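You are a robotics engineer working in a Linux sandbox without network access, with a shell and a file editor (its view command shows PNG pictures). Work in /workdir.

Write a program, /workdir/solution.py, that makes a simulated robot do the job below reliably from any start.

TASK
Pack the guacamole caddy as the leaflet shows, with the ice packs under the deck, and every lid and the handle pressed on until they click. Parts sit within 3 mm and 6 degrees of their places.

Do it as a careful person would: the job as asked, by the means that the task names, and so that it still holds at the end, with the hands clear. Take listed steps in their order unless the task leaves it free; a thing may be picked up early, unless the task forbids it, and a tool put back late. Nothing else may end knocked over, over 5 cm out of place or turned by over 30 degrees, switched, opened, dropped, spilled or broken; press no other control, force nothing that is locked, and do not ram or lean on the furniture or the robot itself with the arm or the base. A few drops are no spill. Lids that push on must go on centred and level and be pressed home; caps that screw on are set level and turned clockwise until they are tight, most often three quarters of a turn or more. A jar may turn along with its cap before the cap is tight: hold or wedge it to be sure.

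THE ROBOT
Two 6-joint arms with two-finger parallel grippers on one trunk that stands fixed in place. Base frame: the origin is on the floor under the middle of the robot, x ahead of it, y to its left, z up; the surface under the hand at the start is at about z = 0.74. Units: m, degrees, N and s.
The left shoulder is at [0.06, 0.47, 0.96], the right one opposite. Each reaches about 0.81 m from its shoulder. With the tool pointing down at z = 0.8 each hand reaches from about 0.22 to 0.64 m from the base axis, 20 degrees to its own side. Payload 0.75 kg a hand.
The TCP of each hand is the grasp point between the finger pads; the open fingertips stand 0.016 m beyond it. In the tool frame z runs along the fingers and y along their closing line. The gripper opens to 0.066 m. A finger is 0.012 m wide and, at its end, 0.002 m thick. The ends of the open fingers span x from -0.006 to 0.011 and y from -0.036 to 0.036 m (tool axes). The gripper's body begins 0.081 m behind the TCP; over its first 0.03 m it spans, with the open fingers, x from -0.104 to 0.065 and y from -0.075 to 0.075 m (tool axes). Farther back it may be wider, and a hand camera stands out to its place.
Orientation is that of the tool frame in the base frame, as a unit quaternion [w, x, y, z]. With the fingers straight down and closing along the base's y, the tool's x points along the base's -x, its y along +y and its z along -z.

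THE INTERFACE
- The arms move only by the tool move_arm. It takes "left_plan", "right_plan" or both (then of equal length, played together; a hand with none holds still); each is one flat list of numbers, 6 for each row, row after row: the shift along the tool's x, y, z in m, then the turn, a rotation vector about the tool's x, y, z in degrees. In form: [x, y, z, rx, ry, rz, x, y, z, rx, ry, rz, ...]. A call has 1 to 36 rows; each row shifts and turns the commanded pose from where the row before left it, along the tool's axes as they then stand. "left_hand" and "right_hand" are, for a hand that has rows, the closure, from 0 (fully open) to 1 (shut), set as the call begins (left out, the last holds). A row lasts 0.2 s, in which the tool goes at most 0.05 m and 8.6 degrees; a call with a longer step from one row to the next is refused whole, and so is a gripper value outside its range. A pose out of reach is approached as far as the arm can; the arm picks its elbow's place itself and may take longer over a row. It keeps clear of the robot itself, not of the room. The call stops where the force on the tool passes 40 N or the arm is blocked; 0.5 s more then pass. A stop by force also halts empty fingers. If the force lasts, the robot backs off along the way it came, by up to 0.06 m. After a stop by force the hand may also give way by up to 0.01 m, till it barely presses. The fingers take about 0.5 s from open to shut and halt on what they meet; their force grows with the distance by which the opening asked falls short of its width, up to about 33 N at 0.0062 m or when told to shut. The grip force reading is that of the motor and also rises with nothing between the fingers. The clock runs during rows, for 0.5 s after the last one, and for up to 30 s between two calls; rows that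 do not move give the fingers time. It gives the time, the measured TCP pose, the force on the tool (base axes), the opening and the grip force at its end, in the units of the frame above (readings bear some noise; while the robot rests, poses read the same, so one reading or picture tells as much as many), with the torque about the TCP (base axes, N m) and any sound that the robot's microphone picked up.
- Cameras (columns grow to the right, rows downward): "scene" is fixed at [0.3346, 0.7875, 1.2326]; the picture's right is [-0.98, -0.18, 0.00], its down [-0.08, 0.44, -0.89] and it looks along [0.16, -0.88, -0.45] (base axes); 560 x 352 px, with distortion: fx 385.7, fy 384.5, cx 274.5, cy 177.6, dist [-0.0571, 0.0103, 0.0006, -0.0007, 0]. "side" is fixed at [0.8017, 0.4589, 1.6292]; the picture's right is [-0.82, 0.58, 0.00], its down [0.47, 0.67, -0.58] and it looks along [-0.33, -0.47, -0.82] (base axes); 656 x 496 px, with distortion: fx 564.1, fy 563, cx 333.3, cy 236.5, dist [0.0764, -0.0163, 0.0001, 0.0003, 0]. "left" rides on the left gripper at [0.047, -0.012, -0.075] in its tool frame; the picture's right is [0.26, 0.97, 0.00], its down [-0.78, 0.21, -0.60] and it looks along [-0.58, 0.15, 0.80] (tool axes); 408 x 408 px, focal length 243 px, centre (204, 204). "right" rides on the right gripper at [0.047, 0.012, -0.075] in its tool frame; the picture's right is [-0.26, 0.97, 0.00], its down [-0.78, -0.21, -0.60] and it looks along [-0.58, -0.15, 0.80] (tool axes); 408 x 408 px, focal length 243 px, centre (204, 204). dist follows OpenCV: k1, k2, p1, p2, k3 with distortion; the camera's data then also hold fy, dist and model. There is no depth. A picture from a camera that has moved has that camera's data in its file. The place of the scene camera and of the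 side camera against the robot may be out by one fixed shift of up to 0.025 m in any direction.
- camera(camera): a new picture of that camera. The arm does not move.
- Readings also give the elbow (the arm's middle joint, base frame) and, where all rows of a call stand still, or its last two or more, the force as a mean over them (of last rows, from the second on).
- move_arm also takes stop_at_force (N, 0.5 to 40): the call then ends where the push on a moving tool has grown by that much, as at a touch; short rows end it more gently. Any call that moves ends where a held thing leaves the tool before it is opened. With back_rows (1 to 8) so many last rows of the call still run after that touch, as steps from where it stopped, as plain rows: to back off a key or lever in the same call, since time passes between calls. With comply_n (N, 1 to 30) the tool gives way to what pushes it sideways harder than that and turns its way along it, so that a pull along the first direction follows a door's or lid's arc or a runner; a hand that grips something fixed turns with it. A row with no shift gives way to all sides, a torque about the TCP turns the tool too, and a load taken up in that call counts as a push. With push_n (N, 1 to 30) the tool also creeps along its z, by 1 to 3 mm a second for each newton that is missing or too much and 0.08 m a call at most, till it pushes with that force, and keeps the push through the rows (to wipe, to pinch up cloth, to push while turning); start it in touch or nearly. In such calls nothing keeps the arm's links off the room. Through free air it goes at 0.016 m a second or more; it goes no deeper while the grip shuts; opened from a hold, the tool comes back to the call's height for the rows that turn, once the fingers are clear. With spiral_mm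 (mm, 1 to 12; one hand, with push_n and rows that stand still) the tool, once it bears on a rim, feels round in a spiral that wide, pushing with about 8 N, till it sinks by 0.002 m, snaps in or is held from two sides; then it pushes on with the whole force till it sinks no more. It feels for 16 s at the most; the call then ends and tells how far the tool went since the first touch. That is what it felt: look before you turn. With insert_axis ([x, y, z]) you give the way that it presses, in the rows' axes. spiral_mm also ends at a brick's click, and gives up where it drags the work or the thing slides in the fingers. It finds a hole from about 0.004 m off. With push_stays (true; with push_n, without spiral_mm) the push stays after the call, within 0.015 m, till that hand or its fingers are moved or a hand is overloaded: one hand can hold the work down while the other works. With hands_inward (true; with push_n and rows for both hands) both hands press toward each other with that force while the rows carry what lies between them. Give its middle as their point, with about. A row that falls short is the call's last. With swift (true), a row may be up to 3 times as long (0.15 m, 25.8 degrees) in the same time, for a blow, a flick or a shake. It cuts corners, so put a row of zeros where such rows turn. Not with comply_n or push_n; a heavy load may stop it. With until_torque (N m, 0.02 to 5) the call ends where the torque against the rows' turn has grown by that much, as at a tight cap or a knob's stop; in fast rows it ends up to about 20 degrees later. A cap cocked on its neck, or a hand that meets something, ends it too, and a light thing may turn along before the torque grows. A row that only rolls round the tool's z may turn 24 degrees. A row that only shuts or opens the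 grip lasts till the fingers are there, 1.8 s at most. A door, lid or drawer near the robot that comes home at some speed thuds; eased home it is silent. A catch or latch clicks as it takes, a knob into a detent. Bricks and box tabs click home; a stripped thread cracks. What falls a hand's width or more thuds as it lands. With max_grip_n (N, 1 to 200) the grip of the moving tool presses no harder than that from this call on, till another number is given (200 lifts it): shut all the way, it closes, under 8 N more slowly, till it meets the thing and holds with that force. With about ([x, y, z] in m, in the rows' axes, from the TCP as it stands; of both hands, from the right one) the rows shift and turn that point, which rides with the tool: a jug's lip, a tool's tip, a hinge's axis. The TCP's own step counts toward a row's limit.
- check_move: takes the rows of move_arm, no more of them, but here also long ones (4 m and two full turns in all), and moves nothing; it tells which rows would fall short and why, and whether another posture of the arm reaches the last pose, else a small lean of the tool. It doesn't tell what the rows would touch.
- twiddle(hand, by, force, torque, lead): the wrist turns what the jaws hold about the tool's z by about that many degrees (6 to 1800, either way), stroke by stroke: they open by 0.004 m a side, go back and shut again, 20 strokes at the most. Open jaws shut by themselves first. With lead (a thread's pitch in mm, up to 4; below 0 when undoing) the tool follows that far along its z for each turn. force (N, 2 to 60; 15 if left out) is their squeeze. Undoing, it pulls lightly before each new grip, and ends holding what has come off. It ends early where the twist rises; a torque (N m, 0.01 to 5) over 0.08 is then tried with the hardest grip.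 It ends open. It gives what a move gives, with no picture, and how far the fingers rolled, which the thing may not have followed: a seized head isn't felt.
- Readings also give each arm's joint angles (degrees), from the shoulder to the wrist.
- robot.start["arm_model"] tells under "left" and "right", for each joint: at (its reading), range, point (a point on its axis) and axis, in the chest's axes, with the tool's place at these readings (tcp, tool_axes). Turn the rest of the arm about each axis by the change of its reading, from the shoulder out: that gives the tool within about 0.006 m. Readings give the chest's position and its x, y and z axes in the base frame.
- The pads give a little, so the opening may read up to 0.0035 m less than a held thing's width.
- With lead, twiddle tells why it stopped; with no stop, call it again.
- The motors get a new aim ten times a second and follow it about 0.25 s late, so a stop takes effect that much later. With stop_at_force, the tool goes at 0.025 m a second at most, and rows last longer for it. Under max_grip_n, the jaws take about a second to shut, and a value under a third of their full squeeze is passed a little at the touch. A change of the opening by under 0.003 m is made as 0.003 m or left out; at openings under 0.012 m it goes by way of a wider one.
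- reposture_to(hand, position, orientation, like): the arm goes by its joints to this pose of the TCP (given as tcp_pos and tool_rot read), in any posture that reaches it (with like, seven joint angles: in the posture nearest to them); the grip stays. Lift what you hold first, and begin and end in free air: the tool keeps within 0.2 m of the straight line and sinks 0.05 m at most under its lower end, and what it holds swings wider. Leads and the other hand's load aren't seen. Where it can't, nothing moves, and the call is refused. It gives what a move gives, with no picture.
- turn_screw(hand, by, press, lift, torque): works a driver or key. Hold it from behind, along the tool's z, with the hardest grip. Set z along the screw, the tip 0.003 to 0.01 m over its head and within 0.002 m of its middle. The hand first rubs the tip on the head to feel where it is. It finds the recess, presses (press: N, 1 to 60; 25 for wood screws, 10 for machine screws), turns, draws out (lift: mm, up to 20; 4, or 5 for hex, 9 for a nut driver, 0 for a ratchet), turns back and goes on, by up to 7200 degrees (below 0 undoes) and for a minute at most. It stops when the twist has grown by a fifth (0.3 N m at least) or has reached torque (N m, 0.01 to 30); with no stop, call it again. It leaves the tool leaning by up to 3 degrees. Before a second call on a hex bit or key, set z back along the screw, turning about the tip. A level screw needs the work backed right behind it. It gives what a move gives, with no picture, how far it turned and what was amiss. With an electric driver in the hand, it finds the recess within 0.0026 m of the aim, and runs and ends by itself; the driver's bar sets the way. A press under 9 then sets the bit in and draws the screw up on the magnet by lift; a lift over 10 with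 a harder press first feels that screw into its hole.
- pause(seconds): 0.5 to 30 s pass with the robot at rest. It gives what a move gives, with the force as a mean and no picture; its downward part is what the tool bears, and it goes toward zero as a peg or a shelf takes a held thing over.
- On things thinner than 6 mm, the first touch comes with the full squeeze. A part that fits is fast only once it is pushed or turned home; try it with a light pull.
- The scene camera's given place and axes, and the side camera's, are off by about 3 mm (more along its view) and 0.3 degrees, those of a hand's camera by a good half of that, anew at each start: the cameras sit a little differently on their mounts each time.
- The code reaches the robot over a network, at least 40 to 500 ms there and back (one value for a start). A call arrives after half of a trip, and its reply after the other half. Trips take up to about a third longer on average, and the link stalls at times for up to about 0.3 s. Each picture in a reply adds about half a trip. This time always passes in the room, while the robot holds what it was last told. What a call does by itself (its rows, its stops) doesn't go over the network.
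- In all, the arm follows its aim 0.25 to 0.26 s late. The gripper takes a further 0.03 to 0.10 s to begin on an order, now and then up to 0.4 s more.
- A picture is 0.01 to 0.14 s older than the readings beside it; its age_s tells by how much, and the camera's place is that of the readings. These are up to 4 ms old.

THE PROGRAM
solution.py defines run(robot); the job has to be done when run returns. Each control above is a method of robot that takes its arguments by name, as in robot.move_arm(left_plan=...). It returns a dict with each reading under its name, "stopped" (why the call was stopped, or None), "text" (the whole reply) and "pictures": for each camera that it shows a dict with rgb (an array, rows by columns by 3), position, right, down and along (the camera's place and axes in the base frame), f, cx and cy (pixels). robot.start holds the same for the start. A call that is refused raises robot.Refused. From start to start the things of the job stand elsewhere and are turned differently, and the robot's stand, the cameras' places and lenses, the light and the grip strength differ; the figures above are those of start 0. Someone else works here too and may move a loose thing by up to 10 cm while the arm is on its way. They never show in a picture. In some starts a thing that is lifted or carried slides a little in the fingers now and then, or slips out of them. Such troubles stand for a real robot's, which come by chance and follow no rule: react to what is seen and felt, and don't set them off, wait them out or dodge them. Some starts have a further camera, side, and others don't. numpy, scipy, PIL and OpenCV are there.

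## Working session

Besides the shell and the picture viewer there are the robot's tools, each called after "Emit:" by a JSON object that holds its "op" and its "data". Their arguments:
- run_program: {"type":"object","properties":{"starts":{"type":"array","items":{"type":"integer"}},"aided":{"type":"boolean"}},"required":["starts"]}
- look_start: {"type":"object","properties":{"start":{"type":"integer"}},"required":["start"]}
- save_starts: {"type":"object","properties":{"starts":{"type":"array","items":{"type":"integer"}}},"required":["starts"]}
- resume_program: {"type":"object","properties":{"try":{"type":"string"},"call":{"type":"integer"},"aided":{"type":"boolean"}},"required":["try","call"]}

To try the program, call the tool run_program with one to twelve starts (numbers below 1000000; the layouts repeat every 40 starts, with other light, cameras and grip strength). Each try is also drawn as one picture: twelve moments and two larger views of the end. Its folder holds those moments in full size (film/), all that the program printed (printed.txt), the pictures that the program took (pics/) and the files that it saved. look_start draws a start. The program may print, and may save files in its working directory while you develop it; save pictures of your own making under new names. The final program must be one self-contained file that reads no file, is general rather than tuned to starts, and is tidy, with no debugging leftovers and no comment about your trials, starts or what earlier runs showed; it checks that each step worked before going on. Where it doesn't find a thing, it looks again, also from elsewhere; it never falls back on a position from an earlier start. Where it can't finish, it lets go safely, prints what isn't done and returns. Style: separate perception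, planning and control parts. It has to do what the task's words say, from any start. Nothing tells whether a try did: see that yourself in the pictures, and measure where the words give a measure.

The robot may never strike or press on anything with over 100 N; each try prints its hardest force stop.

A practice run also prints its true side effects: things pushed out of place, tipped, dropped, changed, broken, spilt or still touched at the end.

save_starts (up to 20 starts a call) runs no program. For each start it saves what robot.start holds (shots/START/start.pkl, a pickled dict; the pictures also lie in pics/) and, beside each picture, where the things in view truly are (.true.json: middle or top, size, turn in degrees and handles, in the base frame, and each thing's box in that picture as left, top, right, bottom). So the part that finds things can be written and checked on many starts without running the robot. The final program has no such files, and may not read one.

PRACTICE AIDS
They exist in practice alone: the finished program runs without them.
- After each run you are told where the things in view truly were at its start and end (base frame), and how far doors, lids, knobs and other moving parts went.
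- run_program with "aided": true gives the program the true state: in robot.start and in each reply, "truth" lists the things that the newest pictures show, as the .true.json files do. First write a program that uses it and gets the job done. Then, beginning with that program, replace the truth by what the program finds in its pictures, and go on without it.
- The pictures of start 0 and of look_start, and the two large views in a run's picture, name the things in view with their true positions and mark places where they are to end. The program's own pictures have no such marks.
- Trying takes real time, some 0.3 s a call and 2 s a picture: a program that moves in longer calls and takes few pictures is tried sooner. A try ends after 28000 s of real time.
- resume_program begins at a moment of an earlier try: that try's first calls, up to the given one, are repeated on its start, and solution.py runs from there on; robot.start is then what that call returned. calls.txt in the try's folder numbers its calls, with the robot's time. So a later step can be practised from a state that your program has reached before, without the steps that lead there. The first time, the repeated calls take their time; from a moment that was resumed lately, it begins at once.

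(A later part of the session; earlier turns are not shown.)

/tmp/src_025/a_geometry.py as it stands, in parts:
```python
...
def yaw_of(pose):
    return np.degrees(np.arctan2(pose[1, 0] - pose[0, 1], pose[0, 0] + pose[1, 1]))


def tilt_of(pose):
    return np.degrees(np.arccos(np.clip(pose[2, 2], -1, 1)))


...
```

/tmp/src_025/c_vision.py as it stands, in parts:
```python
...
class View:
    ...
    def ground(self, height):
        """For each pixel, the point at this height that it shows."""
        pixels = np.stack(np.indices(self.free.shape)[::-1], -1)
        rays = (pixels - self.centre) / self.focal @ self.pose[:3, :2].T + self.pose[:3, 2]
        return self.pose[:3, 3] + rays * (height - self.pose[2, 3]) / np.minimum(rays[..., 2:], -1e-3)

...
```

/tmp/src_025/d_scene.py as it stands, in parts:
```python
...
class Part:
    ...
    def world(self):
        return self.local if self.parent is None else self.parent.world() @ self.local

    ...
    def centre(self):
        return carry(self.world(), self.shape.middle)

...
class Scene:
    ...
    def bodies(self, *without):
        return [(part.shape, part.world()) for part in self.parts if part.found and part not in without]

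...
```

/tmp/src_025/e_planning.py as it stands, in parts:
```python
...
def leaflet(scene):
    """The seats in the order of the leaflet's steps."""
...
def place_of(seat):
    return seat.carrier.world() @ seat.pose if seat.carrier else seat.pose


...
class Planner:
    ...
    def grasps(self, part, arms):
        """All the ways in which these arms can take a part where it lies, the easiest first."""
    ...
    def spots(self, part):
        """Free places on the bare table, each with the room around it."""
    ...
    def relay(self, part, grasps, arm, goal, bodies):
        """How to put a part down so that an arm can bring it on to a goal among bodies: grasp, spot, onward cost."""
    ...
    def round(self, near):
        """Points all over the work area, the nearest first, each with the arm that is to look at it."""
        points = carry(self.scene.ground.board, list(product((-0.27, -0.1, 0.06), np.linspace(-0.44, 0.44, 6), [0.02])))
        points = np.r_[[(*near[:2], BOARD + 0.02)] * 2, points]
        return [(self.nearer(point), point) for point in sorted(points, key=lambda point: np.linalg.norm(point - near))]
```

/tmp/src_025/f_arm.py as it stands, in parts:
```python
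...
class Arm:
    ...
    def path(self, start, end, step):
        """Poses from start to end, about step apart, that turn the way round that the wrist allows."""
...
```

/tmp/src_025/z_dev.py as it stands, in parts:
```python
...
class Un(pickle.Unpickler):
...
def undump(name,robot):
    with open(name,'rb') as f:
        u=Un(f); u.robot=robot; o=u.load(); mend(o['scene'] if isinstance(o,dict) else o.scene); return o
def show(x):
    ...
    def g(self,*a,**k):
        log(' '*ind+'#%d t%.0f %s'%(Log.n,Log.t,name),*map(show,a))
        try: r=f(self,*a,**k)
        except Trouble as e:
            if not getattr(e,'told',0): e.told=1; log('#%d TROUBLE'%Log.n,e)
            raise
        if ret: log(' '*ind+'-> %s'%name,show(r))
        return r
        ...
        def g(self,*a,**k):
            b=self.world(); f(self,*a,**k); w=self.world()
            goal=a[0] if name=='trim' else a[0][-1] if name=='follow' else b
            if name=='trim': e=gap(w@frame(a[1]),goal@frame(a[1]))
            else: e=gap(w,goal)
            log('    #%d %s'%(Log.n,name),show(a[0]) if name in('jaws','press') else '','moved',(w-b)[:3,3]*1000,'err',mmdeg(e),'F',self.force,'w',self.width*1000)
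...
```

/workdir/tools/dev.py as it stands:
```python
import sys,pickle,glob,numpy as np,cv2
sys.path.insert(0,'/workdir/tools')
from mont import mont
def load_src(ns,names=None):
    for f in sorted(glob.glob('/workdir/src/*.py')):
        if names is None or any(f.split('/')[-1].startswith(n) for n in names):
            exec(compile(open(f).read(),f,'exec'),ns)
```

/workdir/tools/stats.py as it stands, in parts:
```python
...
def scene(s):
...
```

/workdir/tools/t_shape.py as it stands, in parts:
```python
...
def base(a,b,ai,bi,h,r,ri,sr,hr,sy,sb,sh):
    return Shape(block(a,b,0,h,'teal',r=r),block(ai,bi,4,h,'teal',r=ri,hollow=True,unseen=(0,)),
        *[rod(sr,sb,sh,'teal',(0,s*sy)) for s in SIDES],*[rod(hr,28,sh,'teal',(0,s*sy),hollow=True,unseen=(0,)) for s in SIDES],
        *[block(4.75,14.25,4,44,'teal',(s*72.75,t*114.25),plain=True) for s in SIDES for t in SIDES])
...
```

```bash
cd /workdir && cat src/c_vision.py
```

```text
# ======================================================================
# Perception: one picture
# ======================================================================

# Each colour from shade to light, as logarithms of red over green, blue over green and brightness.
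PALETTE = {
    "table": ((0.37, -0.69, 4.2), (0.25, -0.43, 5.0)), "brown": ((0.39, -0.57, 3.7), (0.30, -0.38, 4.45)),
    "black": ((0.20, -0.45, 2.3), (0.25, -0.45, 3.3)), "white": ((0.17, -0.35, 4.2), (0.09, -0.20, 5.3)),
    "teal": ((-0.8, -0.28, 3.2), (-0.48, -0.19, 4.5)), "cream": ((0.26, -0.66, 3.9), (0.20, -0.45, 4.8)),
    "lime": ((-0.19, -1.35, 3.9), (-0.15, -0.70, 4.8)), "green": ((-0.42, -0.98, 3.1), (-0.29, -0.85, 4.0)),
    "avocado": ((0.06, -1.35, 3.7), (0.06, -0.70, 4.7)), "yellow": ((0.38, -1.9, 3.5), (0.31, -1.10, 4.6)),
    "orange": ((0.90, -1.50, 3.4), (0.75, -1.00, 4.1)), "red": ((1.20, -0.65, 3.1), (0.85, -0.40, 4.5)),
    "purple": ((0.58, 0.45, 3.5), (0.26, -0.04, 4.9)),
    "blue": ((-0.25, 0.00, 4.0), (-0.40, 0.06, 5.0), (-0.07, -0.05, 5.2))}
TABLE_HUE = np.array([0.29, -0.53, 4.8])
HUE_SCATTER = np.array([0.05, 0.1, 0.3])
SHAPE_FLAW = 0.25 * MM
DRAWS = np.random.default_rng(0).normal(size=(900, 6))

Fit = namedtuple("Fit", "pose info pull count support")


def merit(fits):
    return sum(np.sqrt(fit.count) * (fit.support - 0.6) for fit in fits if fit)


def camera_pose(picture):
    u, _, v = np.linalg.svd(np.stack([picture["right"], picture["down"], picture["along"]], 1))
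    return frame(picture["position"], u @ v)


def hues(image):
    return np.log(image + 6) @ np.float32([[1, 0, 1 / 3], [-1, -1, 1 / 3], [0, 1, 1 / 3]])


def colour_cast(picture):
    """The camera's tint, from the bare table in the near part of a picture."""
    near = hues(cv2.blur(picture["rgb"][:130].astype(np.float32), (3, 3))).reshape(-1, 3)
    return np.median(near[near[:, 2] > np.percentile(near[:, 2], 25)], 0) - TABLE_HUE


def classify(hue):
    """A map for each colour of the palette: how likely each pixel has it."""
    scaled = np.float32(hue / HUE_SCATTER).reshape(-1, 3).T.copy()

    def odds(shade, light):
        offset, span = scaled - shade[:, None], light - shade
        offset -= span[:, None] * np.clip(span @ offset / (span @ span), 0, 1)
        return 1 / np.square(np.square(4 + np.square(offset).sum(0)))

    tones = [np.float32(tone / HUE_SCATTER) for tone in PALETTE.values()]
    maps = np.array([np.max(list(map(odds, tone, tone[1:])), 0) for tone in tones])
    return dict(zip(PALETTE, (maps / maps.sum(0)).reshape(-1, *hue.shape[:2])))


def sample(image, pixels, border=cv2.BORDER_CONSTANT):
    if pixels.size == 0:
        return np.zeros(pixels.shape[:-1] + image.shape[2:])
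    grid = np.float32(pixels).reshape(-1, pixels.shape[-2], 2)
    return cv2.remap(image, grid, None, cv2.INTER_LINEAR, borderMode=border).reshape(pixels.shape[:-1] + image.shape[2:])


def grown(mask, pixels):
    return cv2.dilate(np.uint8(mask), cv2.getStructuringElement(cv2.MORPH_ELLIPSE, (2 * pixels + 1,) * 2)) > 0


class View:
    """A picture from a hand's camera, with the means to find known shapes in it."""

    def __init__(self, arm, picture):
        self.arm, self.q, self.opening = arm, arm.q, arm.width
        self.focal, self.centre = picture["f"], np.array([picture["cx"], picture["cy"]]) - 0.5
        self.image = cv2.GaussianBlur(picture["rgb"].astype(np.float32), (0, 0), 0.7)
        self.chance = classify(hues(cv2.GaussianBlur(self.image, (0, 0), 0.7)) - arm.cast)
        self.pose = self.free = None
        self.refresh()

    def refresh(self):
        self.pose = self.arm.locate(self.q)[0] @ self.arm.lens
        self.free = np.float32(~grown(self.fingers(self.arm.lens, FINGER, CARRIAGE), 5))
        self.free[:2] = self.free[-2:] = self.free[:, :2] = self.free[:, -2:] = 0

    def project(self, points, camera=None):
        local = carry(inverse(self.pose if camera is None else camera), points)
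        return local[..., :2] / np.maximum(local[..., 2:], 3 * MM) * self.focal + self.centre

    def ground(self, height):
        """For each pixel, the point at this height that it shows."""
        pixels = np.stack(np.indices(self.free.shape)[::-1], -1)
        rays = (pixels - self.centre) / self.focal @ self.pose[:3, :2].T + self.pose[:3, 2]
        return self.pose[:3, 3] + rays * (height - self.pose[2, 3]) / np.minimum(rays[..., 2:], -1e-3)

    def stencil(self, bodies, camera=None):
        """The pixels within the hull of any of these sets of points."""
        mask = np.zeros(self.image.shape[:2], np.uint8)
        for points in bodies:
            corners = np.int32(np.round(np.clip(self.project(points, camera), -4000, 4000) * 8))
            cv2.fillConvexPoly(mask, cv2.convexHull(corners), 1, shift=3)
        return mask > 0

    def fingers(self, lens, *bodies):
        return self.stencil([jaw(body, self.opening, side) for body in bodies for side in SIDES], lens)

    def silhouette(self, shape, pose):
        return self.stencil([carry(pose, loft.points) for loft in shape.lofts if not loft.hollow])

    def match(self, mark, pose, reach, swing, hidden):
        """Slides a shape by up to reach and turns it by up to swing degrees, to where its colour lies.

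        Gives the pose, the share of it that is in sight, and by how much the colour stands out there."""
        known = self.free * ~hidden
        evidence = (2 * self.chance[mark.colour] - 1) * known
        size = (mark.high - mark.low).max()
        while True:
            middle = carry(pose, mark.middle)
            ticks = np.linspace(-0.9, 0.9, 30) * size
            eye = self.pose[:3, 3]
            across = unit(np.cross(Z, middle - eye))
            plane = middle + ticks[:, None, None] * across + ticks[:, None] * np.cross(across, Z)
            below = plane + unit(plane - eye) * size
            inside = mark.blocks(carry(inverse(pose), eye), carry(inverse(pose), below.reshape(-1, 3))).reshape(30, 30)
            ring = grown(inside, 2) & ~inside
            if inside.sum() < 4:
                return pose, 0, 0
            points = np.r_[plane[inside], plane[ring]]
            weights = np.r_[np.full(inside.sum(), 1 / inside.sum()), np.full(ring.sum(), -0.5 / ring.sum())]
            shifts = np.linspace(-reach, reach, 9)
            shifts = (shifts[:, None, None] * X + shifts[:, None] * Y).reshape(-1, 1, 3)
            yaws = np.linspace(-swing, swing, 1 + 2 * int(np.ceil(max(swing / 15, min(swing, 3)))))
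            trials = np.array([(points - middle) @ turn(Z, yaw).T + middle + shifts for yaw in yaws])
            pixels = self.project(trials)
            scores = sample(evidence, pixels) @ weights - 0.02 * np.linalg.norm(shifts[:, 0], axis=1) / size
            best = np.unravel_index(scores.argmax(), scores.shape)
            pose = frame(shifts[best[1], 0]) @ swung(pose, middle, yaws[best[0]])
            reach, swing = reach / 3, min(swing / 2, 12)
            if reach < 1.5 * MM:
                break
        seen, found = (sample(image, pixels[best]) for image in (known, evidence))
        inner, outer = (found[pick].sum() / max(seen[pick].sum(), 1) for pick in (weights > 0, weights < 0))
        return pose, seen[weights > 0].mean(), min(inner, -outer)

    def outline(self, shape, pose, blockers):
        """Points about four pixels apart on the edges that should show: place, pixel, outward normal, colour."""
        start, end, left, right, crease = shape.lines
        eye = carry(inverse(pose), self.pose[:3, 3])
        front_left, front_right = (((eye - start) * normal).sum(1) > 0 for normal in (left, right))
        rim = front_left != front_right
        lines = np.flatnonzero(rim | crease & front_left & front_right)
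        lengths = np.linalg.norm(unit(start[lines] - eye) - unit(end[lines] - eye), axis=1) * self.focal * 1.15
        total = np.cumsum(lengths)
        marks = np.arange(2, total[-1], 4)
        on = np.searchsorted(total, marks)
        lines, back = lines[on], (total[on] - marks) / lengths[on]
        points = carry(pose, end[lines] + (start - end)[lines] * back[:, None])
        pixels = self.project(points)
        shown = sample(self.free, pixels) > 0.99
        for other, place in [(shape, pose), *blockers]:
            into = inverse(place)
            shown[shown] = ~other.blocks(carry(into, self.pose[:3, 3]), carry(into, points[shown]))
        points, pixels, lines = points[shown], pixels[shown], lines[shown]
        along, outward = (self.project(points + 1e-4 * unit(way[lines]) @ pose[:3, :3].T) - pixels
                          for way in (end - start, left + right * rim[:, None]))
        normals = unit(along[:, ::-1] * [1, -1])
        normals *= np.where((normals * outward).sum(1) < 0, -1, 1)[:, None]
        return points, pixels, normals, np.where(rim[lines], shape.colours[lines], "")

    def edges(self, pixels, normals, colours, reach):
        """Offsets across each point of an outline, half a pixel apart, and how well each serves as its edge."""
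        steps = np.arange(-reach - 2.5, reach + 2.6, 0.5)
        line = pixels[:, None] + normals[:, None] * steps[:, None]
        aside = normals[:, None, ::-1] * [1.2, -1.2]
        profile = sum(sample(self.image, line + k * aside, cv2.BORDER_REPLICATE) for k in (-1, 0, 1)) / 3
        slope, level = (profile[:, 6:-2] - profile[:, 2:-6]) / 2, (profile[:, 6:-2] + profile[:, 2:-6]) / 2
        shading = (slope * unit(level)).sum(-1)
        strength = np.hypot(shading, 2.5 * np.linalg.norm(slope - shading[..., None] * unit(level), axis=-1))
        before, peak, after = strength[:, :-2], strength[:, 1:-1], strength[:, 2:]
        offsets = steps[5:-5] + np.clip(0.25 * (before - after) / np.minimum(before - 2 * peak + after, -1e-6), -.5, .5)
        contrast = peak / (np.linalg.norm(level[:, 1:-1], axis=-1) + 30)
        scores = contrast ** 3 / (contrast ** 2 + 0.02 ** 2) / (contrast + 0.06) * ((peak >= before) & (peak > after))
        scores *= sample(self.free, line[:, 5:-5])
        # A top face is lighter than the wall below it, and a pale part is lighter than what lies behind.
        scores[np.isin(colours, ("", "cream", "white"))[:, None] & (shading[:, 1:-1] > 0)] *= 0.3
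        for colour in set(colours) & set(PALETTE) - {"cream"}:
            chance = sample(self.chance[colour], line[colours == colour])
            inner, outer = chance[:, 1:-9], chance[:, 9:-1]
            scores[colours == colour] *= (0.2 + 0.8 * inner) * (1 - 0.6 * outer)
        return offsets, scores

    def leverage(self, points, pixels, normals, origin):
        """By how many pixels points of an outline move along their normals for a step of their part."""
        depth = (points - self.pose[:3, 3]) @ self.pose[:3, 2]
        local = np.c_[normals * self.focal, -((pixels - self.centre) * normals).sum(1)] / depth[:, None]
        pull = local @ self.pose[:3, :3].T
        return np.c_[pull, np.cross(points - origin, pull)]

    def promise(self, shape, pose, blockers):
        """What a picture from here would tell of a shape's pose, as an inverse covariance."""
        lever = self.leverage(*self.outline(shape, pose, blockers)[:3], pose[:3, 3])
        return lever.T @ lever * min(1 / 5, 40 / len(lever)) if len(lever) > 25 else np.zeros((6, 6))

    def fit(self, shape, expected, cov, start, blockers, least=3):
        """Draws a shape from start onto the picture's edges, held back by its expected pose. None if out of sight."""
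        step, reach = gap(start, expected), None
        for _ in range(6):
            pose, first = nudged(expected, step), step
            points, pixels, normals, colours = self.outline(shape, pose, blockers)
            if len(points) < 12:
                return None
            lever, rim = self.leverage(points, pixels, normals, pose[:3, 3]), np.float32(colours != "")
            reach = reach or round(float(np.clip(3 * play(lever, cov), least, 24)))
            offsets, scores = self.edges(pixels, normals, colours, reach)
            if reach > 3:
                step, reach = best_step(step, cov, lever, scores, reach), max(reach // 4, 3)
                continue
            flaws = SHAPE_FLAW * np.linalg.norm(lever[:, :3], axis=1, keepdims=True)
            step, info, pull, shares = fine_step(step, cov, lever, rim, flaws, offsets, scores)
            if np.abs(lever @ (step - first)).max() < 1.2:
                break
        support, surprise = np.average(shares, weights=0.4 + 0.6 * rim), step @ np.linalg.solve(cov, step)
        return Fit(nudged(expected, step), info, pull, len(points), support - max(surprise - 15, 0) / 100)


def play(lever, cov):
    """By how many pixels an outline may be off."""
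    return np.sqrt(((lever @ cov) * lever).sum(1).mean())


def best_step(first, cov, lever, scores, reach):
    """Of many steps drawn ever more closely round the best so far, the one that brings most points onto edges."""
    draws = DRAWS @ np.linalg.cholesky(cov).T * reach / 3 / play(lever, cov)
    rows, weight = np.arange(len(lever)), min(1 / 5, 40 / len(lever))
    steps = first + draws
    for shrink in (0.35, 0.15, 0):
        width = max(reach / 3 * (shrink + 0.08), 0.9)
        blur = np.exp(-0.5 * (np.arange(-20, 21) / 2 / width) ** 2)
        table = np.log(np.minimum(cv2.filter2D(scores, -1, blur[None], borderType=cv2.BORDER_CONSTANT), 1) + 0.06)
        columns = np.clip(np.rint(2 * (reach + (steps - first) @ lever.T)), 0, 4 * reach).astype(int)
        merit = weight * table[rows, columns].sum(1) - 0.5 * (steps * np.linalg.solve(cov, steps.T).T).sum(1)
        leaders = steps[np.argsort(-merit)[:6]]
        steps = np.resize(leaders, draws.shape) + shrink * draws
    return leaders[0]


def fine_step(first, cov, lever, rim, flaws, offsets, scores):
    """Least squares onto the nearest edges: the step, what they tell of it, and how well each point is borne out."""
    step, swell = first, 0
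    for width in np.geomspace(1.5, 0.7, 6):
        miss = offsets - (lever @ (step - first))[:, None]
        shares = scores * np.exp(-0.5 * ((miss - swell * rim[:, None]) / np.hypot(width, flaws)) ** 2)
        shares /= shares.sum(1, keepdims=True) + 0.035
        trust = min(1 / 5, 40 / len(lever)) ** 0.5 / np.hypot(min(width, 1), flaws)
        rows = np.c_[lever, rim] * trust
        info, pull = (rows.T * shares.sum(1)) @ rows, rows.T @ (shares * miss * trust).sum(1)
        # Blur lets a whole outline look a little wider or narrower: that is solved for and set aside.
        link, firmness, widening = info[:6, 6], info[6, 6] + 1 / 0.4 ** 2, pull[6]
        info, pull = info[:6, :6] - np.outer(link, link) / firmness, pull[:6] - link * widening / firmness
        change = cov @ np.linalg.solve(np.eye(6) + info @ cov, pull + info @ step) - step
        step, swell, pull = step + change, (widening - link @ change) / firmness, pull - info @ change
    return step, info, pull, shares.sum(1)


def fit_lens(views):
    """Where the camera really sits on its hand: shifts it till the open fingertips lie on what stays dark."""
    view, lens = views[0], views[0].arm.mount
    bright = np.sqrt(np.minimum(np.max([v.image.mean(-1) for v in views], 0), 110 * np.exp(view.arm.cast[2])))
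    points, normals = [], []
    for side in SIDES:
        corners = jaw(FINGER, view.opening, side)
        pixels = view.project(corners, lens)
        hull = cv2.convexHull(np.float32(pixels), returnPoints=False)[:, 0]
        for a, b in zip(hull, np.roll(hull, -1)):
            tip, other = min(a, b), max(a, b)
            if tip < 4:
                shares = np.linspace(0.1, 0.9, 6) if other < 4 else np.linspace(0.02, 0.4, 14)
                points.extend(corners[tip] + (corners[other] - corners[tip]) * shares[:, None])
                normals.extend([unit(pixels[b] - pixels[a])[::-1] * [1, -1]] * len(shares))

    def contrast(trial, width):
        across = view.project(points, trial)[:, None] + np.array(normals)[:, None] * np.linspace(-1, 1, 8)[:, None] * width
        return sample(bright, across).sum(0) @ np.repeat([-1, 1], 4)

    for size, width in ((2, 10), (2, 8), (1, 5), (1, 4), (0.5, 3), (0.25, 3), (0.25, 3)):
        trials = [frame(np.multiply(shift, size * MM)) @ lens for shift in product((-1, 0, 1), repeat=3)]
        lens = max(trials, key=lambda trial: contrast(trial, width))
    return lens


class Ground:
    """The table from above, pieced together from pictures: where the board lies, and where it is bare."""

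    CELL, CORNER = 4 * MM, np.array([0.1, -1.0, TABLE])
    GRID = CORNER + CELL * np.moveaxis(np.mgrid[:260, :500, :1], 0, -1)[:, :, 0]

    def __init__(self, views, bodies):
        for view in views:
            view.refresh()
        seen, brown, table, cream = sum(
            np.array([sample(view.free * chance, view.project(self.GRID))
                      for chance in (1, view.chance["brown"], view.chance["table"], view.chance["cream"])])
            for view in views)
        self.bare = cv2.blur(np.float32((brown + table + cream) / (seen + 0.1)), (5, 5)) > 0.5
        votes, results = np.float32((brown - table) / (seen + 0.5)), []
        for yaw in np.arange(-8, 8.1, 0.5):
            local = (self.GRID[:131, :251] - self.GRID[65, 125]) @ turn(Z, yaw)
            inside = np.float32((np.abs(local) < SHAPES["board"].high).all(-1))
            _, score, _, (column, row) = cv2.minMaxLoc(cv2.matchTemplate(votes, inside, cv2.TM_CCORR))
            results.append((score, *self.GRID[row + 65, column + 125], yaw))
        self.board = flat(*max(results)[1:])
        cov = np.diag(spread(8, 0.1, 0.02, 1) ** 2)
        fits = [fit for view in views if (fit := view.fit(SHAPES["board"], self.board, cov, self.board, bodies))]
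        info = sum(fit.info * fit.support ** 4 for fit in fits) + np.linalg.inv(cov)
        pull = sum(fit.info @ gap(fit.pose, self.board) * fit.support ** 4 for fit in fits)
        self.board = nudged(self.board, np.linalg.solve(info, pull + np.zeros(6)))

    def beyond(self, points):
        """How far points lie outside the board's edges, along its two axes."""
        return np.abs(carry(inverse(self.board), points)[..., :2]) - SHAPES["board"].high[:2]

    def cells(self, points):
        return (points - self.CORNER)[..., 1::-1] / self.CELL

    def clearance(self, bodies):
        """A map of how far each place on the table is from the board, from these bodies and from all that isn't bare."""
        free = np.uint8(grown(self.bare, 4) & (self.beyond(self.GRID).max(-1) > 0))
        for shape, pose in bodies:
            cv2.fillConvexPoly(free, cv2.convexHull(np.int32(np.round(self.cells(carry(pose, shape.points))))), 0)
        return cv2.distanceTransform(free, cv2.DIST_L2, 5) * self.CELL
```

```bash
cd /workdir && cat src/z_dev.py build.py tools/lg.sh tools/dbg.py tools/ed.py tools/t_plan.py
```

```text
# ---------------- dev hooks ----------------
import sys,os,pickle,time,traceback,types,json
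np.set_printoptions(linewidth=200,suppress=True,precision=1)
DEV=json.loads('@@DEV@@')
KINDS={'ice':'ice','deck':'deck','guacamole':'tub','cup lid':'lid','cover':'cover','shaker':'shaker','handle':'handle','caddy':'base','red':'red','purple':'purple','cilantro':'green','yellow':'yellow'}
class Log:
    f=None; n=0; t=0; truth={}; pics=0; last=None
def log(*a):
    Log.f.write(' '.join(('%.1f'%x if isinstance(x,(float,np.floating)) else str(x)) for x in a)+'\n'); Log.f.flush()
def mmdeg(s): return np.r_[s[:3]*1000,np.degrees(s[3:])]
class Spy:
    def __init__(s,r): s.r=r; s.start=r.start; s.Refused=r.Refused
    def __getattr__(s,n):
        def call(**k):
            rep=getattr(s.r,n)(**k); Log.n+=1; Log.t=rep.get('t',Log.t); Log.last=rep
            extra=[l for l in rep['text'].split('\n') if any(w in l.lower() for w in('short','reach','slid','left the'))]
            extra+=[rep['heard']] if 'heard' in rep else []
            if rep['stopped'] or extra: log('   !call',Log.n,n,rep['stopped'],extra)
            return rep
        return call
def overlay(view,bodies,scale=2,gamma=.8):
    im=(255*(np.clip(view.image[...,::-1],0,255)/255.)**gamma).astype(np.uint8)
    e=(view.free>0)&grown(view.free==0,1); im[e]=(0,0,255)
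    im=cv2.resize(im,None,fx=scale,fy=scale,interpolation=cv2.INTER_CUBIC)
    for k,(sh,po) in enumerate(bodies):
        if sample(view.free,view.project(carry(po,sh.hull))).mean()<.03: continue
        P,uv,n,c=view.outline(sh,po,bodies[:k]+bodies[k+1:])
        for (u,v),ci in zip(uv,c): cv2.circle(im,(int(((u+.5)*scale-.5)*16),int(((v+.5)*scale-.5)*16)),12,(255,0,255) if ci else (0,255,255),-1,cv2.LINE_AA,4)
    return np.ascontiguousarray(im[::-1,::-1])
class Pk(pickle.Pickler):
    def persistent_id(s,o):
        if isinstance(o,Spy): return ('robot',0)
        if isinstance(o,View): return ('view',(o.arm.side if hasattr(o,'arm') else o.side,o.focal,tuple(o.centre)))
        if isinstance(o,Shape):
            for k,v in SHAPES.items():
                if v is o: return ('shape',k)
            for k,v in MARKS.items():
                if v is o: return ('mark',k)
        if isinstance(o,type) and globals().get(o.__name__) is o and o.__name__ in OWN: return ('class',o.__name__)
def stub(k):
    v=View.__new__(View); v.side,v.focal,v.centre=k[0],k[1],np.array(k[2]); v.image=np.zeros((408,408,1),np.uint8); return v
def mend(sc):
    if not hasattr(sc,'views'): sc.views={a:stub((a.side,243.,(203.5,203.5))) for a in sc.arms}
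    for a,v in sc.views.items(): v.arm,v.q=a,a.q
    for p in sc.parts:
        if 'found' not in p.__dict__: p.found=p.local is not None
        p.size=p.shape.high[1]; p.__dict__.setdefault('missed',False)
    sc.arms[0].peer,sc.arms[1].peer=sc.arms[::-1]
    for a in sc.arms: a.__dict__.setdefault('clicked',False)
class Un(pickle.Unpickler):
    def persistent_load(s,p): return {'robot':lambda k:s.robot,'none':lambda k:None,'view':stub,'shape':SHAPES.get,'mark':MARKS.get,'class':globals().get}[p[0]](p[1])
OWN=['Packer','Hands','Planner','Scene','Part','Arm','Linkage','Friction','Ground','Seat','Grip','Grasp']
def dump(o,name):
    with open(name,'wb') as f: Pk(f).dump(o)
def undump(name,robot):
    with open(name,'rb') as f:
        u=Un(f); u.robot=robot; o=u.load(); mend(o['scene'] if isinstance(o,dict) else o.scene); return o
def show(x):
    if isinstance(x,Part): return x.kind
    if isinstance(x,Arm): return x.side
    if isinstance(x,Grasp): return '%s%s/h%.0f/p%.0f/c%.1f'%(x.arm.side,x.grip.at,x.grip.heading,np.degrees(np.arccos(-x.hold[2,2])),x.cost)
    if isinstance(x,Seat): return 'seat%s'%(place_of(x)[:3,3]*1000)
    if isinstance(x,np.ndarray) and x.shape==(4,4): return '%s/az%.0f/p%.0f'%(x[:3,3]*1000,np.degrees(np.arctan2(-x[0,1],x[1,1])),np.degrees(np.arccos(np.clip(abs(x[2,2]),0,1))))
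    if isinstance(x,(float,np.floating)): return '%.4g'%x
    if isinstance(x,(int,bool,np.bool_,str)): return str(x)
    return ''
def trace(cls,name,ind,ret=False):
    f=getattr(cls,name)
    def g(self,*a,**k):
        log(' '*ind+'#%d t%.0f %s'%(Log.n,Log.t,name),*map(show,a))
        try: r=f(self,*a,**k)
        except Trouble as e:
            if not getattr(e,'told',0): e.told=1; log('#%d TROUBLE'%Log.n,e)
            raise
        if ret: log(' '*ind+'-> %s'%name,show(r))
        return r
    setattr(cls,name,g)
def hook():
    for n in('take','insert','set_down','draw','verify','visit'): trace(Hands,n,0)
    for n in('release','travel','align'): trace(Hands,n,1)
    trace(Hands,'snap',1,True); trace(Planner,'lookout',2,True)
    for n in('fill','fetch_base','put_aside'): trace(Packer,n,0)
    sink0=Hands.sink; watch0=Hands.watch
    def sink(self,goal,mouth):
        m=misfit(self.load,goal); sink0(self,goal,mouth); log(' #%d SINK'%Log.n,self.load.kind,'from',m*1000,'to',misfit(self.load,goal)*1000,'left',above(self.load,goal)*1000)
    def watch(self,carrier):
        d=lambda:'%.2f'%(self.load.doubt(self.scene.between(self.load,carrier))*1000)
        b=d(); watch0(self,carrier); log('   doubt',b,d())
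    Hands.sink=sink; Hands.watch=watch
    lev0=Scene.level
    def level(self,p,c,h):
        s=next(s for s in leaflet(self) if s.kind==p.kind and s.carrier is c and distance(place_of(s),p.world())<.02); rel=inverse(place_of(s))@p.world()
        log('SEATED',p.kind,rel[:3,3]*1000,'tilt',tilt_of(rel),'yaw',wrap(yaw_of(rel),p.period or 1)); lev0(self,p,c,h)
    Scene.level=level
    def moved(name):
        f=getattr(Arm,name)
        def g(self,*a,**k):
            b=self.world(); f(self,*a,**k); w=self.world()
            goal=a[0] if name=='trim' else a[0][-1] if name=='follow' else b
            if name=='trim': e=gap(w@frame(a[1]),goal@frame(a[1]))
            else: e=gap(w,goal)
            log('    #%d %s'%(Log.n,name),show(a[0]) if name in('jaws','press') else '','moved',(w-b)[:3,3]*1000,'err',mmdeg(e),'F',self.force,'w',self.width*1000)
        setattr(Arm,name,g)
    for n in('trim','follow','press','jaws','grope'): moved(n)
    send0=Arm.send
    def send(self,aims):
        q0=self.q; r=send0(self,aims)
        with open('moves.pkl','ab') as f: pickle.dump(dict(n=Log.n,side=self.side,q0=q0,aims=np.array(aims),q=self.q,w=self.width,F=self.force,stopped=self.stopped,target=getattr(Log,'target',None),state=self.friction.state.copy(),held=getattr(Log,'held',None)),f)
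        return r
    Arm.send=send
    drive0=Arm.drive
    def drive(self,track,*a,**k):
        Log.target=track[-1]; drive0(self,track,*a,**k); Log.target=None
    Arm.drive=drive
    att0=Scene.attach
    def attach(self,part,parent):
        att0(self,part,parent); Log.held=next((p.kind for p in self.parts if p.parent in self.arms),None)
    Scene.attach=attach
    srch0=Scene.search
    def search(self,views,part,guesses,least):
        if guesses.__name__=='standing': return srch0(self,views,part,guesses,least)
        fits.clear(); srch0(self,views,part,guesses,least); log('  #%d FALLEN'%Log.n,part.kind,len(views),part.found,part.centre()*1000,'tilt',tilt_of(part.world()),*sorted(fits,key=lambda f:-float(f.split('/')[1]))[:5],[(t['centre'],t['tilt']) for t in Log.last.get('truth') or [] if next((v for n,v in KINDS.items() if n in t['name']),0)==part.kind and np.linalg.norm(t['centre']-part.centre())<.1])
        cv2.imwrite('fall%03d.jpg'%Log.n,np.hstack([(v.refresh(),overlay(v,self.bodies(),1))[1] for v in views]))
    Scene.search=search
    gr0=Hands.attempt
    def attempt(self,seat,goal):
        Log.groped=0; r=gr0(self,seat,goal)
        if Log.groped: log(' #%d FEEL'%Log.n,self.load.kind,'left',above(self.load,goal())*1000)
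        return r
    Hands.attempt=attempt
    gp0=Arm.grope
    def grope(self): Log.groped=1; gp0(self)
    Arm.grope=grope
    rec0=Scene.recover
    def recover(self,view,part):
        fits.clear(); b=part.world(); rec0(self,view,part); log('     recover',part.kind,*fits,part.seen_in is view,mmdeg(gap(part.world(),b)))
    Scene.recover=recover
    pic0=Arm.picture
    def picture(self):
        p=pic0(self); Log.pics+=1; Log.pic=p
        if Log.pics<=8: Log.sv=getattr(Log,'sv',[])+[dict(side=self.side,pic=p,width=self.width)]
        return p
    Arm.picture=picture
    acc0=Scene.accept; meas0=Scene.measure; fits=[]
    def measure(self,view,part,start=None):
        r=meas0(self,view,part,start)
        if r: fits.append('%s:%d/%.2f'%(part.kind[:3],r.count,r.support))
        return r
    Scene.measure=measure
    study0=Scene.study
    def study(self,view,least):
        if not hasattr(self,'live'): return study0(self,view,least)
        fits.clear(); dump(dict(scene=self,arm=view.arm,pic=Log.pic,truth=Log.last.get('truth')),'look%03d.pkl'%Log.n)
        held=[p for p in self.parts if p.parent in self.arms]; before=[p.local for p in held]
        study0(self,view,least)
        log('   #%d look'%Log.n,view.arm.side,*fits,*['inhand%s'%mmdeg(gap(p.local,b)) for p,b in zip(held,before)])
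        T=Log.last.get('truth')
        if T:
            E={}
            for p in self.parts:
                if p.found and p.seen_in is view:
                    c=carry(p.world(),Z*p.shape.high[2]/2); ts=[t for t in T if next((v for n,v in KINDS.items() if n in t['name']),0)==p.kind]
                    if ts:
                        t=min(ts,key=lambda t:np.linalg.norm(c-t['centre'])); E[p]='%s%s'%(p.kind[:3],np.round((c-t['centre'])*1000).astype(int))+('t%.0f/%d'%(tilt_of(p.world()),t['tilt']) if t['tilt'] or tilt_of(p.world())>1 else '')
            log('      err',*E.values())
        cv2.imwrite('look%03d.jpg'%Log.n,overlay(view,self.bodies()))
    Scene.study=study
    open0=Scene.open_with
    def open_with(self,views):
        pickle.dump(dict(start=self.arms[0].robot.start,pics=Log.sv),open('survey.pkl','wb')); open0(self,views); self.live=1
        log('survey missing',[p.kind for p in self.parts if not p.found])
        cv2.imwrite('survey.jpg',np.vstack([np.hstack([(v.refresh(),overlay(v,self.bodies(),1))[1] for v in views[i:i+4]]) for i in(0,4)]))
    Scene.open_with=open_with
    step0=Packer.step
    def step(self):
        dump(self,'ckpt%03d.pkl'%Log.n); log('== call',Log.n,'t',Log.t,'packed',len(self.packed),'cpu',time.process_time())
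        if len(self.packed)>=DEV.get('until',99): raise SystemExit
        if self.failures>=DEV.get('fails',99): raise SystemExit
        step0(self)
    Packer.step=step
run_plain=run
def run(robot):
    Log.f=open('log.txt','w'); hook(); spy=Spy(robot); t0=time.time()
    try:
        if robot.start.get('t',0)>0:
            Log.n=int(DEV['ckpt'].split('ckpt')[-1][:3]); P=undump(DEV['ckpt'],spy); P.seats=leaflet(P.scene)
            P.failures=0; P.__dict__.setdefault('part',None); P.__dict__.setdefault('berth',P.scene.base.world() if P.__dict__.get('berthed') else None); P.hands.__dict__.setdefault('last',None)
            if 'exp' in DEV: exec(open('/workdir/exp/%s.py'%DEV['exp']).read(),dict(globals(),P=P,robot=spy))
            else: P.work(); P.finish()
        else: run_plain(spy)
    except SystemExit: pass
    except Exception:
        tb=traceback.format_exc(); log(tb); print(tb[-400:])
    print('calls',Log.n,'pics',Log.pics,'t',Log.t,'real %.0f cpu %.0f'%(time.time()-t0,time.process_time()))
import sys,glob,json
final='final' in sys.argv
opt=dict(a.split('=') for a in sys.argv[1:] if '=' in a)
opt={k:int(v) if v.isdigit() else v for k,v in opt.items()}
if 'ckpt' in opt: opt['ckpt']='/workdir/runs/'+opt['ckpt']
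s=''.join(open(f).read() for f in sorted(glob.glob('/workdir/src/*.py')) if not(final and 'z_dev' in f))
s=s.replace('@@DEV@@',json.dumps(opt)); compile(s,'solution.py','exec'); open('/workdir/solution.py','w').write(s); print(len(s.split('\n')),'lines',opt)
#!/bin/bash
# usage: lg.sh run from to  (compact log)
awk -v a=$2 -v b=$3 '{ if (match($0,/#[0-9]+/)) n=substr($0,RSTART+1,RLENGTH-1)+0; if (n>=a && n<=b) print }' /workdir/runs/$1/log.txt | grep -v "^  File\|^    [a-z~]\|^     *[~^]" | sed -E 's/ +/ /g; s/\[ /[/g; s/ \]/]/g; s/-?0\.([] ])/0\1/g' | cut -c1-${4:-200}
from dev import *
import time
load_src(globals(),['a_','b_','c_','d_','e_','f_','g_','h_'])
np.set_printoptions(linewidth=200,suppress=True,precision=2)
KIND={'ice':'ice','deck':'deck','guacamole':'tub','cup lid':'lid','cover':'cover','shaker':'shaker','handle':'handle','caddy':'base','red':'red','purple':'purple','cilantro':'green','yellow':'yellow','board':'board'}
def kind_of(t): return next((v for n,v in KIND.items() if n in t['name']),None)
def overlay(view,bodies,scale=2,gamma=.8,crop=None):
    im=(255*(np.clip(view.image[...,::-1],0,255)/255.)**gamma).astype(np.uint8)
    e=(view.free>0)&grown(view.free==0,1); im[e]=(0,0,255)
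    x0,y0,x1,y1=crop or (0,0,408,408)
    im=cv2.resize(im[y0:y1,x0:x1],None,fx=scale,fy=scale,interpolation=cv2.INTER_CUBIC)
    for k,(sh,po) in enumerate(bodies):
        P,uv,n,c=view.outline(sh,po,bodies[:k]+bodies[k+1:])
        for (u,v),ci in zip(uv,c):
            cv2.circle(im,(int(((u-x0+.5)*scale-.5)*16),int(((v-y0+.5)*scale-.5)*16)),12,(255,0,255) if ci else (0,255,255),-1,cv2.LINE_AA,4)
    return np.ascontiguousarray(im[::-1,::-1])
class Fake:
    def __init__(s,start): s.start=start
import json
_ns=globals()
_src=open('/workdir/src/z_dev.py').read()
exec(_src[_src.index('KINDS='):_src.index('def overlay')]+_src[_src.index('class Pk('):_src.index('def trace')],_ns)
def look(f):
    d=undump('/workdir/runs/'+f,None); return d['scene'],View(d['arm'],d['pic']),d
def rect(v,pose,z,x0,x1,y0,y1,k=12,tick=5,gamma=.7,axes=(0,1)):
    xs=np.arange(x0,x1,1/k); ys=np.arange(y1,y0,-1/k); g=np.full((len(ys),len(xs),3),float(z)); g[...,axes[0]]=xs; g[...,axes[1]]=ys[:,None]
    im=sample(v.raw,v.project(carry(pose,g*MM)))[...,::-1]; im=np.clip(im/np.percentile(im,99),0,1)**gamma*255; im=np.ascontiguousarray(im.astype(np.uint8))
    for x in range(int(np.ceil(x0/tick))*tick,x1,tick):
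        u=int((x-x0)*k); im[::6,u]=(0,0,255); cv2.putText(im,str(x),(u+1,10),0,.35,(0,255,255),1)
    for y in range(int(np.ceil(y0/tick))*tick,y1,tick):
        u=min(int((y1-y)*k),len(ys)-1); im[u,::6]=(0,0,255); cv2.putText(im,str(y),(1,u-2),0,.35,(0,255,255),1)
    return im
_look=look
def look(f,study=True):
    sc,v,d=_look(f); v.raw=d['pic']['rgb'].astype(np.float32)
    if study: sc.study(v,.63)
    return sc,v,d
def sub(f,a,b,n=1):
    p='/workdir/src/'+f; s=open(p).read(); assert s.count(a)==n,(f,a,s.count(a)); open(p,'w').write(s.replace(a,b))
def cut(f,a,b,new):
    p='/workdir/src/'+f; s=open(p).read(); assert s.count(a)==1,(f,a,s.count(a)); i=s.index(a); j=s.index(b,i) if b else len(s); open(p,'w').write(s[:i]+new+s[j:])
from dbg import *
import truth as T
class G(Ground):
    def __init__(s,b): s.board=b; s.bare=s.GRID[...,0]>b[0,3]-.39
def build(s):
    st=T.start(s); A=[Arm(Fake(st),k) for k in('left','right')]; sc=Scene(A); A[0].peer,A[1].peer=A[::-1]
    ts=T.things(s); dk=[t for t in ts if 'deck' in t['name']][0]['centre']; sc.ground=G(flat(dk[0]-.06,dk[1]-.295,.74))
    ts=[t for t in ts if kind_of(t) not in(None,'base','board')]+[dict(name='caddy',centre=[dk[0]-.03,dk[1]-.295,.7805],tilt=0,yaw=-90)]
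    for t in ts:
        k=kind_of(t); p=next(p for p in sc.of_kind(k) if not p.found); po=sc.resting(p,*t['centre'][:2],t['yaw']+(90 if k in('deck','base','handle') else 0))[0]
        if k=='deck': po[2,3]=.761
        p.local=po; p.found=True
    return sc,Planner(sc)
def desc(g,pose):
    t=pose@g.hold; h=g.hold
    return '%s%.0f/%.0f'%(g.arm.side[0],np.degrees(np.arccos(-h[2,2])),g.cost)
def run(s):
    t0=time.time(); sc,pl=build(s); L,R=sc.arms; base=sc.parts[0]; out=[]
    miss=[p.kind for p in sc.parts if not p.found]
    if miss: print(s,'no truth',miss); return
    goal,block=pl.berth(R,base); out.append('base%s %.0f %.3f'%((goal-base.world())[:2,3].round(2),yaw_of(goal),pl.stretch(R,goal)))
    pl.reserved=[(base.shape,p) for p in pl.sweep(base.world(),goal)]
    def grasps(p): return pl.grasps(p,[L,R])
    def relay(p,to,bodies):
        r=pl.relay(p,grasps(p),R,to,bodies)
        if not r: out.append('FAIL-relay-'+p.kind); return
        out.append('%s>%s%s'%(p.kind,desc(r[0],p.world()),r[1][:2,3].round(2))); p.local=r[1]
    for p in block: relay(p,goal@flat(0,.082,.04,90),[])
    g=pl.transfer(base,pl.grasps(base,[R]),goal); out.append(desc(g,goal) if g else 'FAIL-drag'); base.local=goal; pl.reserved=[]
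    done=[]
    for seat in leaflet(sc):
        p=next(p for p in sc.of_kind(seat.kind) if p not in done); to=seat.carrier.world()@seat.pose
        g=pl.transfer(p,grasps(p),to)
        if not g or g.cost>11:
            relay(p,to,sc.bodies(p)); g=pl.transfer(p,grasps(p),to)
        out.append(p.kind[:3]+':'+desc(g,to) if g else 'FAIL-'+p.kind); p.local=to; done.append(p)
    print(s,'%.0fs'%(time.time()-t0),*out,flush=True)
for s in map(int,sys.argv[1:]): run(s)
```

```bash
cd /workdir && for s in 10 11 13 14 15 20 12 19; do echo $s $(ls runs/025_start$s/ckpt* | tail -1); done; cat > tools/t_reach.py <<'E'
from dbg import *
import glob
def load(run):
    f=sorted(glob.glob('/workdir/runs/%s/ckpt*.pkl'%run),key=lambda f:int(f.split('ckpt')[-1][:-4]))[-1] if '/' not in run else '/workdir/runs/'+run
    P=undump(f,None); P.seats=leaflet(P.scene); return P
if __name__=='__main__':
  for run in sys.argv[1:]:
    P=load(run); part=P.part; seat=P.seats[len(P.packed)]; pl=P.planner
    t0=time.time(); g=pl.grasps(part,P.scene.arms)
    print(run,part.kind,part.centre()*1000,'yaw %.0f tilt %.0f'%(yaw_of(part.world()),tilt_of(part.world())),'base',P.scene.base.world()[:2,3]*1000,'%.0f'%yaw_of(P.scene.base.world()),'board',P.scene.ground.board[:2,3]*1000,len(g),[show(x) for x in g[:3]],'%.1fs'%(time.time()-t0))
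    sp=list(pl.spots(part)); print('  spots',len(sp), 'relay',pl.relay(part,g,P.right,place_of(seat),P.scene.bodies(part)) is not None)
    print('  near',[(p.kind,(p.centre()[:2]*1000).round()) for p in P.scene.parts if p is not part and np.linalg.norm(p.centre()-part.centre())<.15])
E
cd tools && python t_reach.py 025_start10 025_start13 025_start11 025_start14 025_start15 025_start20
```

```text
10 runs/025_start10/ckpt148.pkl
11 runs/025_start11/ckpt240.pkl
13 runs/025_start13/ckpt145.pkl
14 runs/025_start14/ckpt450.pkl
15 runs/025_start15/ckpt133.pkl
20 runs/025_start20/ckpt119.pkl
12 runs/025_start12/ckpt780.pkl
19 runs/025_start19/ckpt258.pkl
025_start10 deck [647.16 199.74 764.34] yaw 0 tilt 0 base [ 512.87 -114.07] 27 board [587.47 -97.8 ] 20 ['left(-36, 32)/h0/p15/c5.0', 'left(-36, 32)/h0/p10/c5.0', 'left(-36, 32)/h0/p20/c5.2'] 0.1s
  spots 26 relay False
  near []
025_start13 deck [653.1  246.89 764.51] yaw 0 tilt 0 base [515.01 -76.5 ] 27 board [593.97 -51.82] 26 ['left(-36, 32)/h0/p10/c4.6', 'left(-36, 32)/h0/p15/c4.8', 'left(-36, 32)/h0/p20/c5.1'] 0.1s
  spots 32 relay False
  near []
025_start11 tub [ 482.55 -184.96  771.07] yaw 76 tilt 9 base [ 550.21 -178.21] 12 board [ 639.21 -150.64] 0 [] 0.2s
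  spots 1273 relay False
  near [('base', array([ 550., -178.])), ('deck', array([ 550., -177.])), ('ice', array([ 535., -101.])), ('ice', array([ 567., -253.]))]
025_start14 lid [ 373.55 -358.59  741.51] yaw -177 tilt 170 base [ 513.77 -132.23] 19 board [ 590.49 -101.74] 0 [] 0.2s
  spots 125 relay False
  near [('lid', array([ 459., -306.]))]
025_start15 ice [211.6  -34.68 745.47] yaw -4 tilt 1 base [ 516.97 -134.48] 18 board [ 593.12 -104.95] 0 [] 0.5s
  spots 870 relay False
  near []
025_start20 ice [485.09 -33.68 756.59] yaw -63 tilt 1 base [ 514.78 -119.83] 27 board [588.46 -99.26] 0 [] 0.3s
  spots 736 relay False
  near [('base', array([ 515., -120.]))]
```

```bash
cd /workdir && for s in 11 14 20; do echo ==== $s; grep -n "TROUBLE\|FALLEN" runs/025_start$s/log.txt | sed -E 's/ +/ /g' | cut -c1-260 | head -14; done
```

```text
==== 11
20:#19 TROUBLE the tub is not where it was
243:#144 TROUBLE the ice sits 7.6 mm aside, -0.8 mm high and 1 degrees askew
420:#240 TROUBLE the tub can't be reached
423:#240 TROUBLE the tub can't be reached
426:#240 TROUBLE the tub can't be reached
429:#240 TROUBLE the tub can't be reached
==== 14
769:#444 TROUBLE the lid is not where it was
784: #450 FALLEN lid 2 True [ 373.5 -358.6 741.5] tilt 169.6 lid:49/0.94 lid:49/0.94 lid:41/0.94 lid:85/0.82 lid:87/0.82 [([0.375, -0.357, 0.752], 0)]
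785:#450 TROUBLE the lid can't be reached
788:#450 TROUBLE the lid can't be reached
791:#450 TROUBLE the lid can't be reached
==== 20
25: #22 FALLEN tub 2 True [440.7 -24. 776.8] tilt 0.6 tub:253/0.92 tub:252/0.92 tub:251/0.92 tub:251/0.92 tub:250/0.91 [([0.442, -0.026, 0.777], 0)]
166:#105 TROUBLE the ice left the fingers
176: #109 FALLEN ice 1 False [ 480.4 -127.8 841.8] tilt 0.4 ice:45/0.66 ice:74/0.49 ice:65/0.47 ice:67/0.46 ice:68/0.46 [([0.439, -0.101, 0.805], 44)]
182: #111 FALLEN ice 1 True [487.3 -85.9 778.5] tilt 1.9 ice:41/0.80 ice:43/0.68 ice:48/0.65 ice:45/0.64 ice:53/0.62 [([0.439, -0.101, 0.805], 44)]
188: #113 FALLEN ice 2 False [487.2 -85.9 778.6] tilt 1.9 ice:37/0.80 ice:40/0.80 ice:40/0.79 ice:40/0.78 ice:43/0.74 [([0.439, -0.101, 0.805], 44)]
194: #115 FALLEN ice 1 False [487.2 -85.9 778.6] tilt 1.9 ice:48/0.47 ice:47/0.43 ice:18/0.23 [([0.439, -0.101, 0.805], 44)]
200: #117 FALLEN ice 1 True [486.2 -31.6 753.9] tilt 8.5 ice:36/0.85 ice:69/0.67 ice:75/0.60 ice:66/0.56 ice:86/0.41 [([0.439, -0.101, 0.805], 44)]
206: #119 FALLEN ice 2 True [485.1 -33.7 756.6] tilt 1.2 ice:36/0.82 ice:45/0.68 ice:70/0.68 ice:52/0.64 ice:75/0.59 [([0.439, -0.101, 0.805], 44)]
207:#119 TROUBLE the ice can't be reached
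210:#119 TROUBLE the ice can't be reached
213:#119 TROUBLE the ice can't be reached
```

```bash
cd /workdir && tools/lg.sh 025_start11 228 245 260; python - <<'E'
import cv2,numpy as np,glob
def g(run,ns):
    ims=[cv2.resize(cv2.imread('/workdir/runs/%s/%s'%(run,n)),None,fx=.5,fy=.5,interpolation=cv2.INTER_AREA) if 'look' in n else cv2.imread('/workdir/runs/%s/%s'%(run,n)) for n in ns]
    return np.hstack(ims)
import os
print(sorted(os.path.basename(f) for f in glob.glob('/workdir/runs/025_start11/look2[2-4]*.jpg')))
a=g('025_start14',['fall450.jpg']); b=g('025_start20',['fall119.jpg'])
cv2.imwrite('/tmp/a.jpg',np.vstack([a,b]))
E
```

```text
 #228 trim moved [-0.2 -0.5 -1.7] err [-0.5 -0.7 -0.8 -0.3 0 -0.1] F [2.3 1.7 -2.2] w 26.0
 #229 look right dec:304/0.88 dec:307/0.88 ice:19/0.67 tub:47/0.51 lid:37/0.78 lid:27/0.86 sha:41/0.87 han:37/0.81 tub:46/0.48 inhand[0 0 0 0 0 0]
 err dec[-2 -2 0] ice[-2 -1 0] lid[-1 -1 0] lid[0 -1 0] sha[0 -1 0] han[0 -2 0]
 doubt 0.55 0.55
 #230 trim moved [0 0.8 -0.5] err [-0.3 0 -1.4 -0.1 -0.1 0] F [-2.7 -1.6 -2.5] w 26.0
 #231 trim moved [0.1 0.1 -0.1] err [-0.2 0.1 -1.5 -0.1 -0.1 0.1] F [7.3 4.5 -1.2] w 26.0
 #232 trim moved [0.5 0.2 1.5] err [0.4 0.3 0 0.1 -0.4 0.1] F [4.8 2.3 -2.6] w 26.0
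 #233 trim moved [-0.5 0 0.1] err [-0.2 0.3 0 0.1 -0.2 0] F [3.1 2.8 -1.6] w 26.0
 #234 look right dec:305/0.89 dec:301/0.90 ice:14/0.69 tub:38/0.54 lid:36/0.80 lid:27/0.86 sha:41/0.86 han:34/0.80 tub:37/0.55 inhand[0 0 0 0 0 0]
 err dec[-1 -1 -1]t1/1 ice[-1 -1 0] lid[-1 -1 0] lid[0 -1 0] sha[0 -1 0] han[0 -2 0]
 doubt 0.59 0.59
 #235 trim moved [-0.6 1.2 -5.2] err [-0.7 1.1 0.8 0.2 -0.1 0] F [-3.8 -3.5 -1.4] w 26.0
 #236 trim moved [-0.4 -0.7 -6.2] err [-1.1 0.3 -0.2 0 0.1 0.1] F [-1.2 -1. -1.4] w 26.0
 #237 trim moved [0.5 0.2 -5.2] err [-0.6 0.5 0.8 0 0 0.3] F [4.6 3. 2.9] w 26.0
 #237 SINK deck from 0.4 to 1.3 left 0.0
 #237 t569 release base
 #238 jaws 0.033 moved [0.3 -0.3 -0.2] err [0.3 -0.3 -0.2 0 0 0] F [0 0.2 -0.6] w 33.2
 #239 follow moved [-0.1 -0.3 48.9] err [-0.1 -0.3 -2.6 -0.1 0.1 0] F [1.3 0.5 -1.7] w 33.2
#239 t574 verify deck seat[549.8 -177.7 795.7]
 #240 look right bas:194/0.82 dec:392/0.93 ice:30/0.68 tub:69/0.49 cov:27/0.82 lid:49/0.83 lid:53/0.75 sha:40/0.89 han:96/0.88 tub:69/0.49
 err bas[-1 -1 0] dec[-1 -1 0] ice[-1 -1 0] cov[-1 0 1] lid[-1 -1 0] lid[-1 -1 0] sha[0 -1 0] han[0 -2 0]
SEATED deck [0 0.9 -0.1] tilt 0.2 yaw -0.0
== call 240 t 573.5 packed 3 cpu 108.6
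#240 t574 fill seat[532.7 -97.2 776.6]
#240 TROUBLE the tub can't be reached
== call 240 t 573.5 packed 3 cpu 109.1
#240 t574 fill seat[532.7 -97.2 776.6]
#240 TROUBLE the tub can't be reached
== call 240 t 573.5 packed 3 cpu 109.6
#240 t574 fill seat[532.7 -97.2 776.6]
#240 TROUBLE the tub can't be reached
== call 240 t 573.5 packed 3 cpu 110.1
#240 t574 fill seat[532.7 -97.2 776.6]
#240 TROUBLE the tub can't be reached
== call 240 t 573.5 packed 3 cpu 110.6
['look220.jpg', 'look223.jpg', 'look224.jpg', 'look229.jpg', 'look234.jpg', 'look240.jpg']
```

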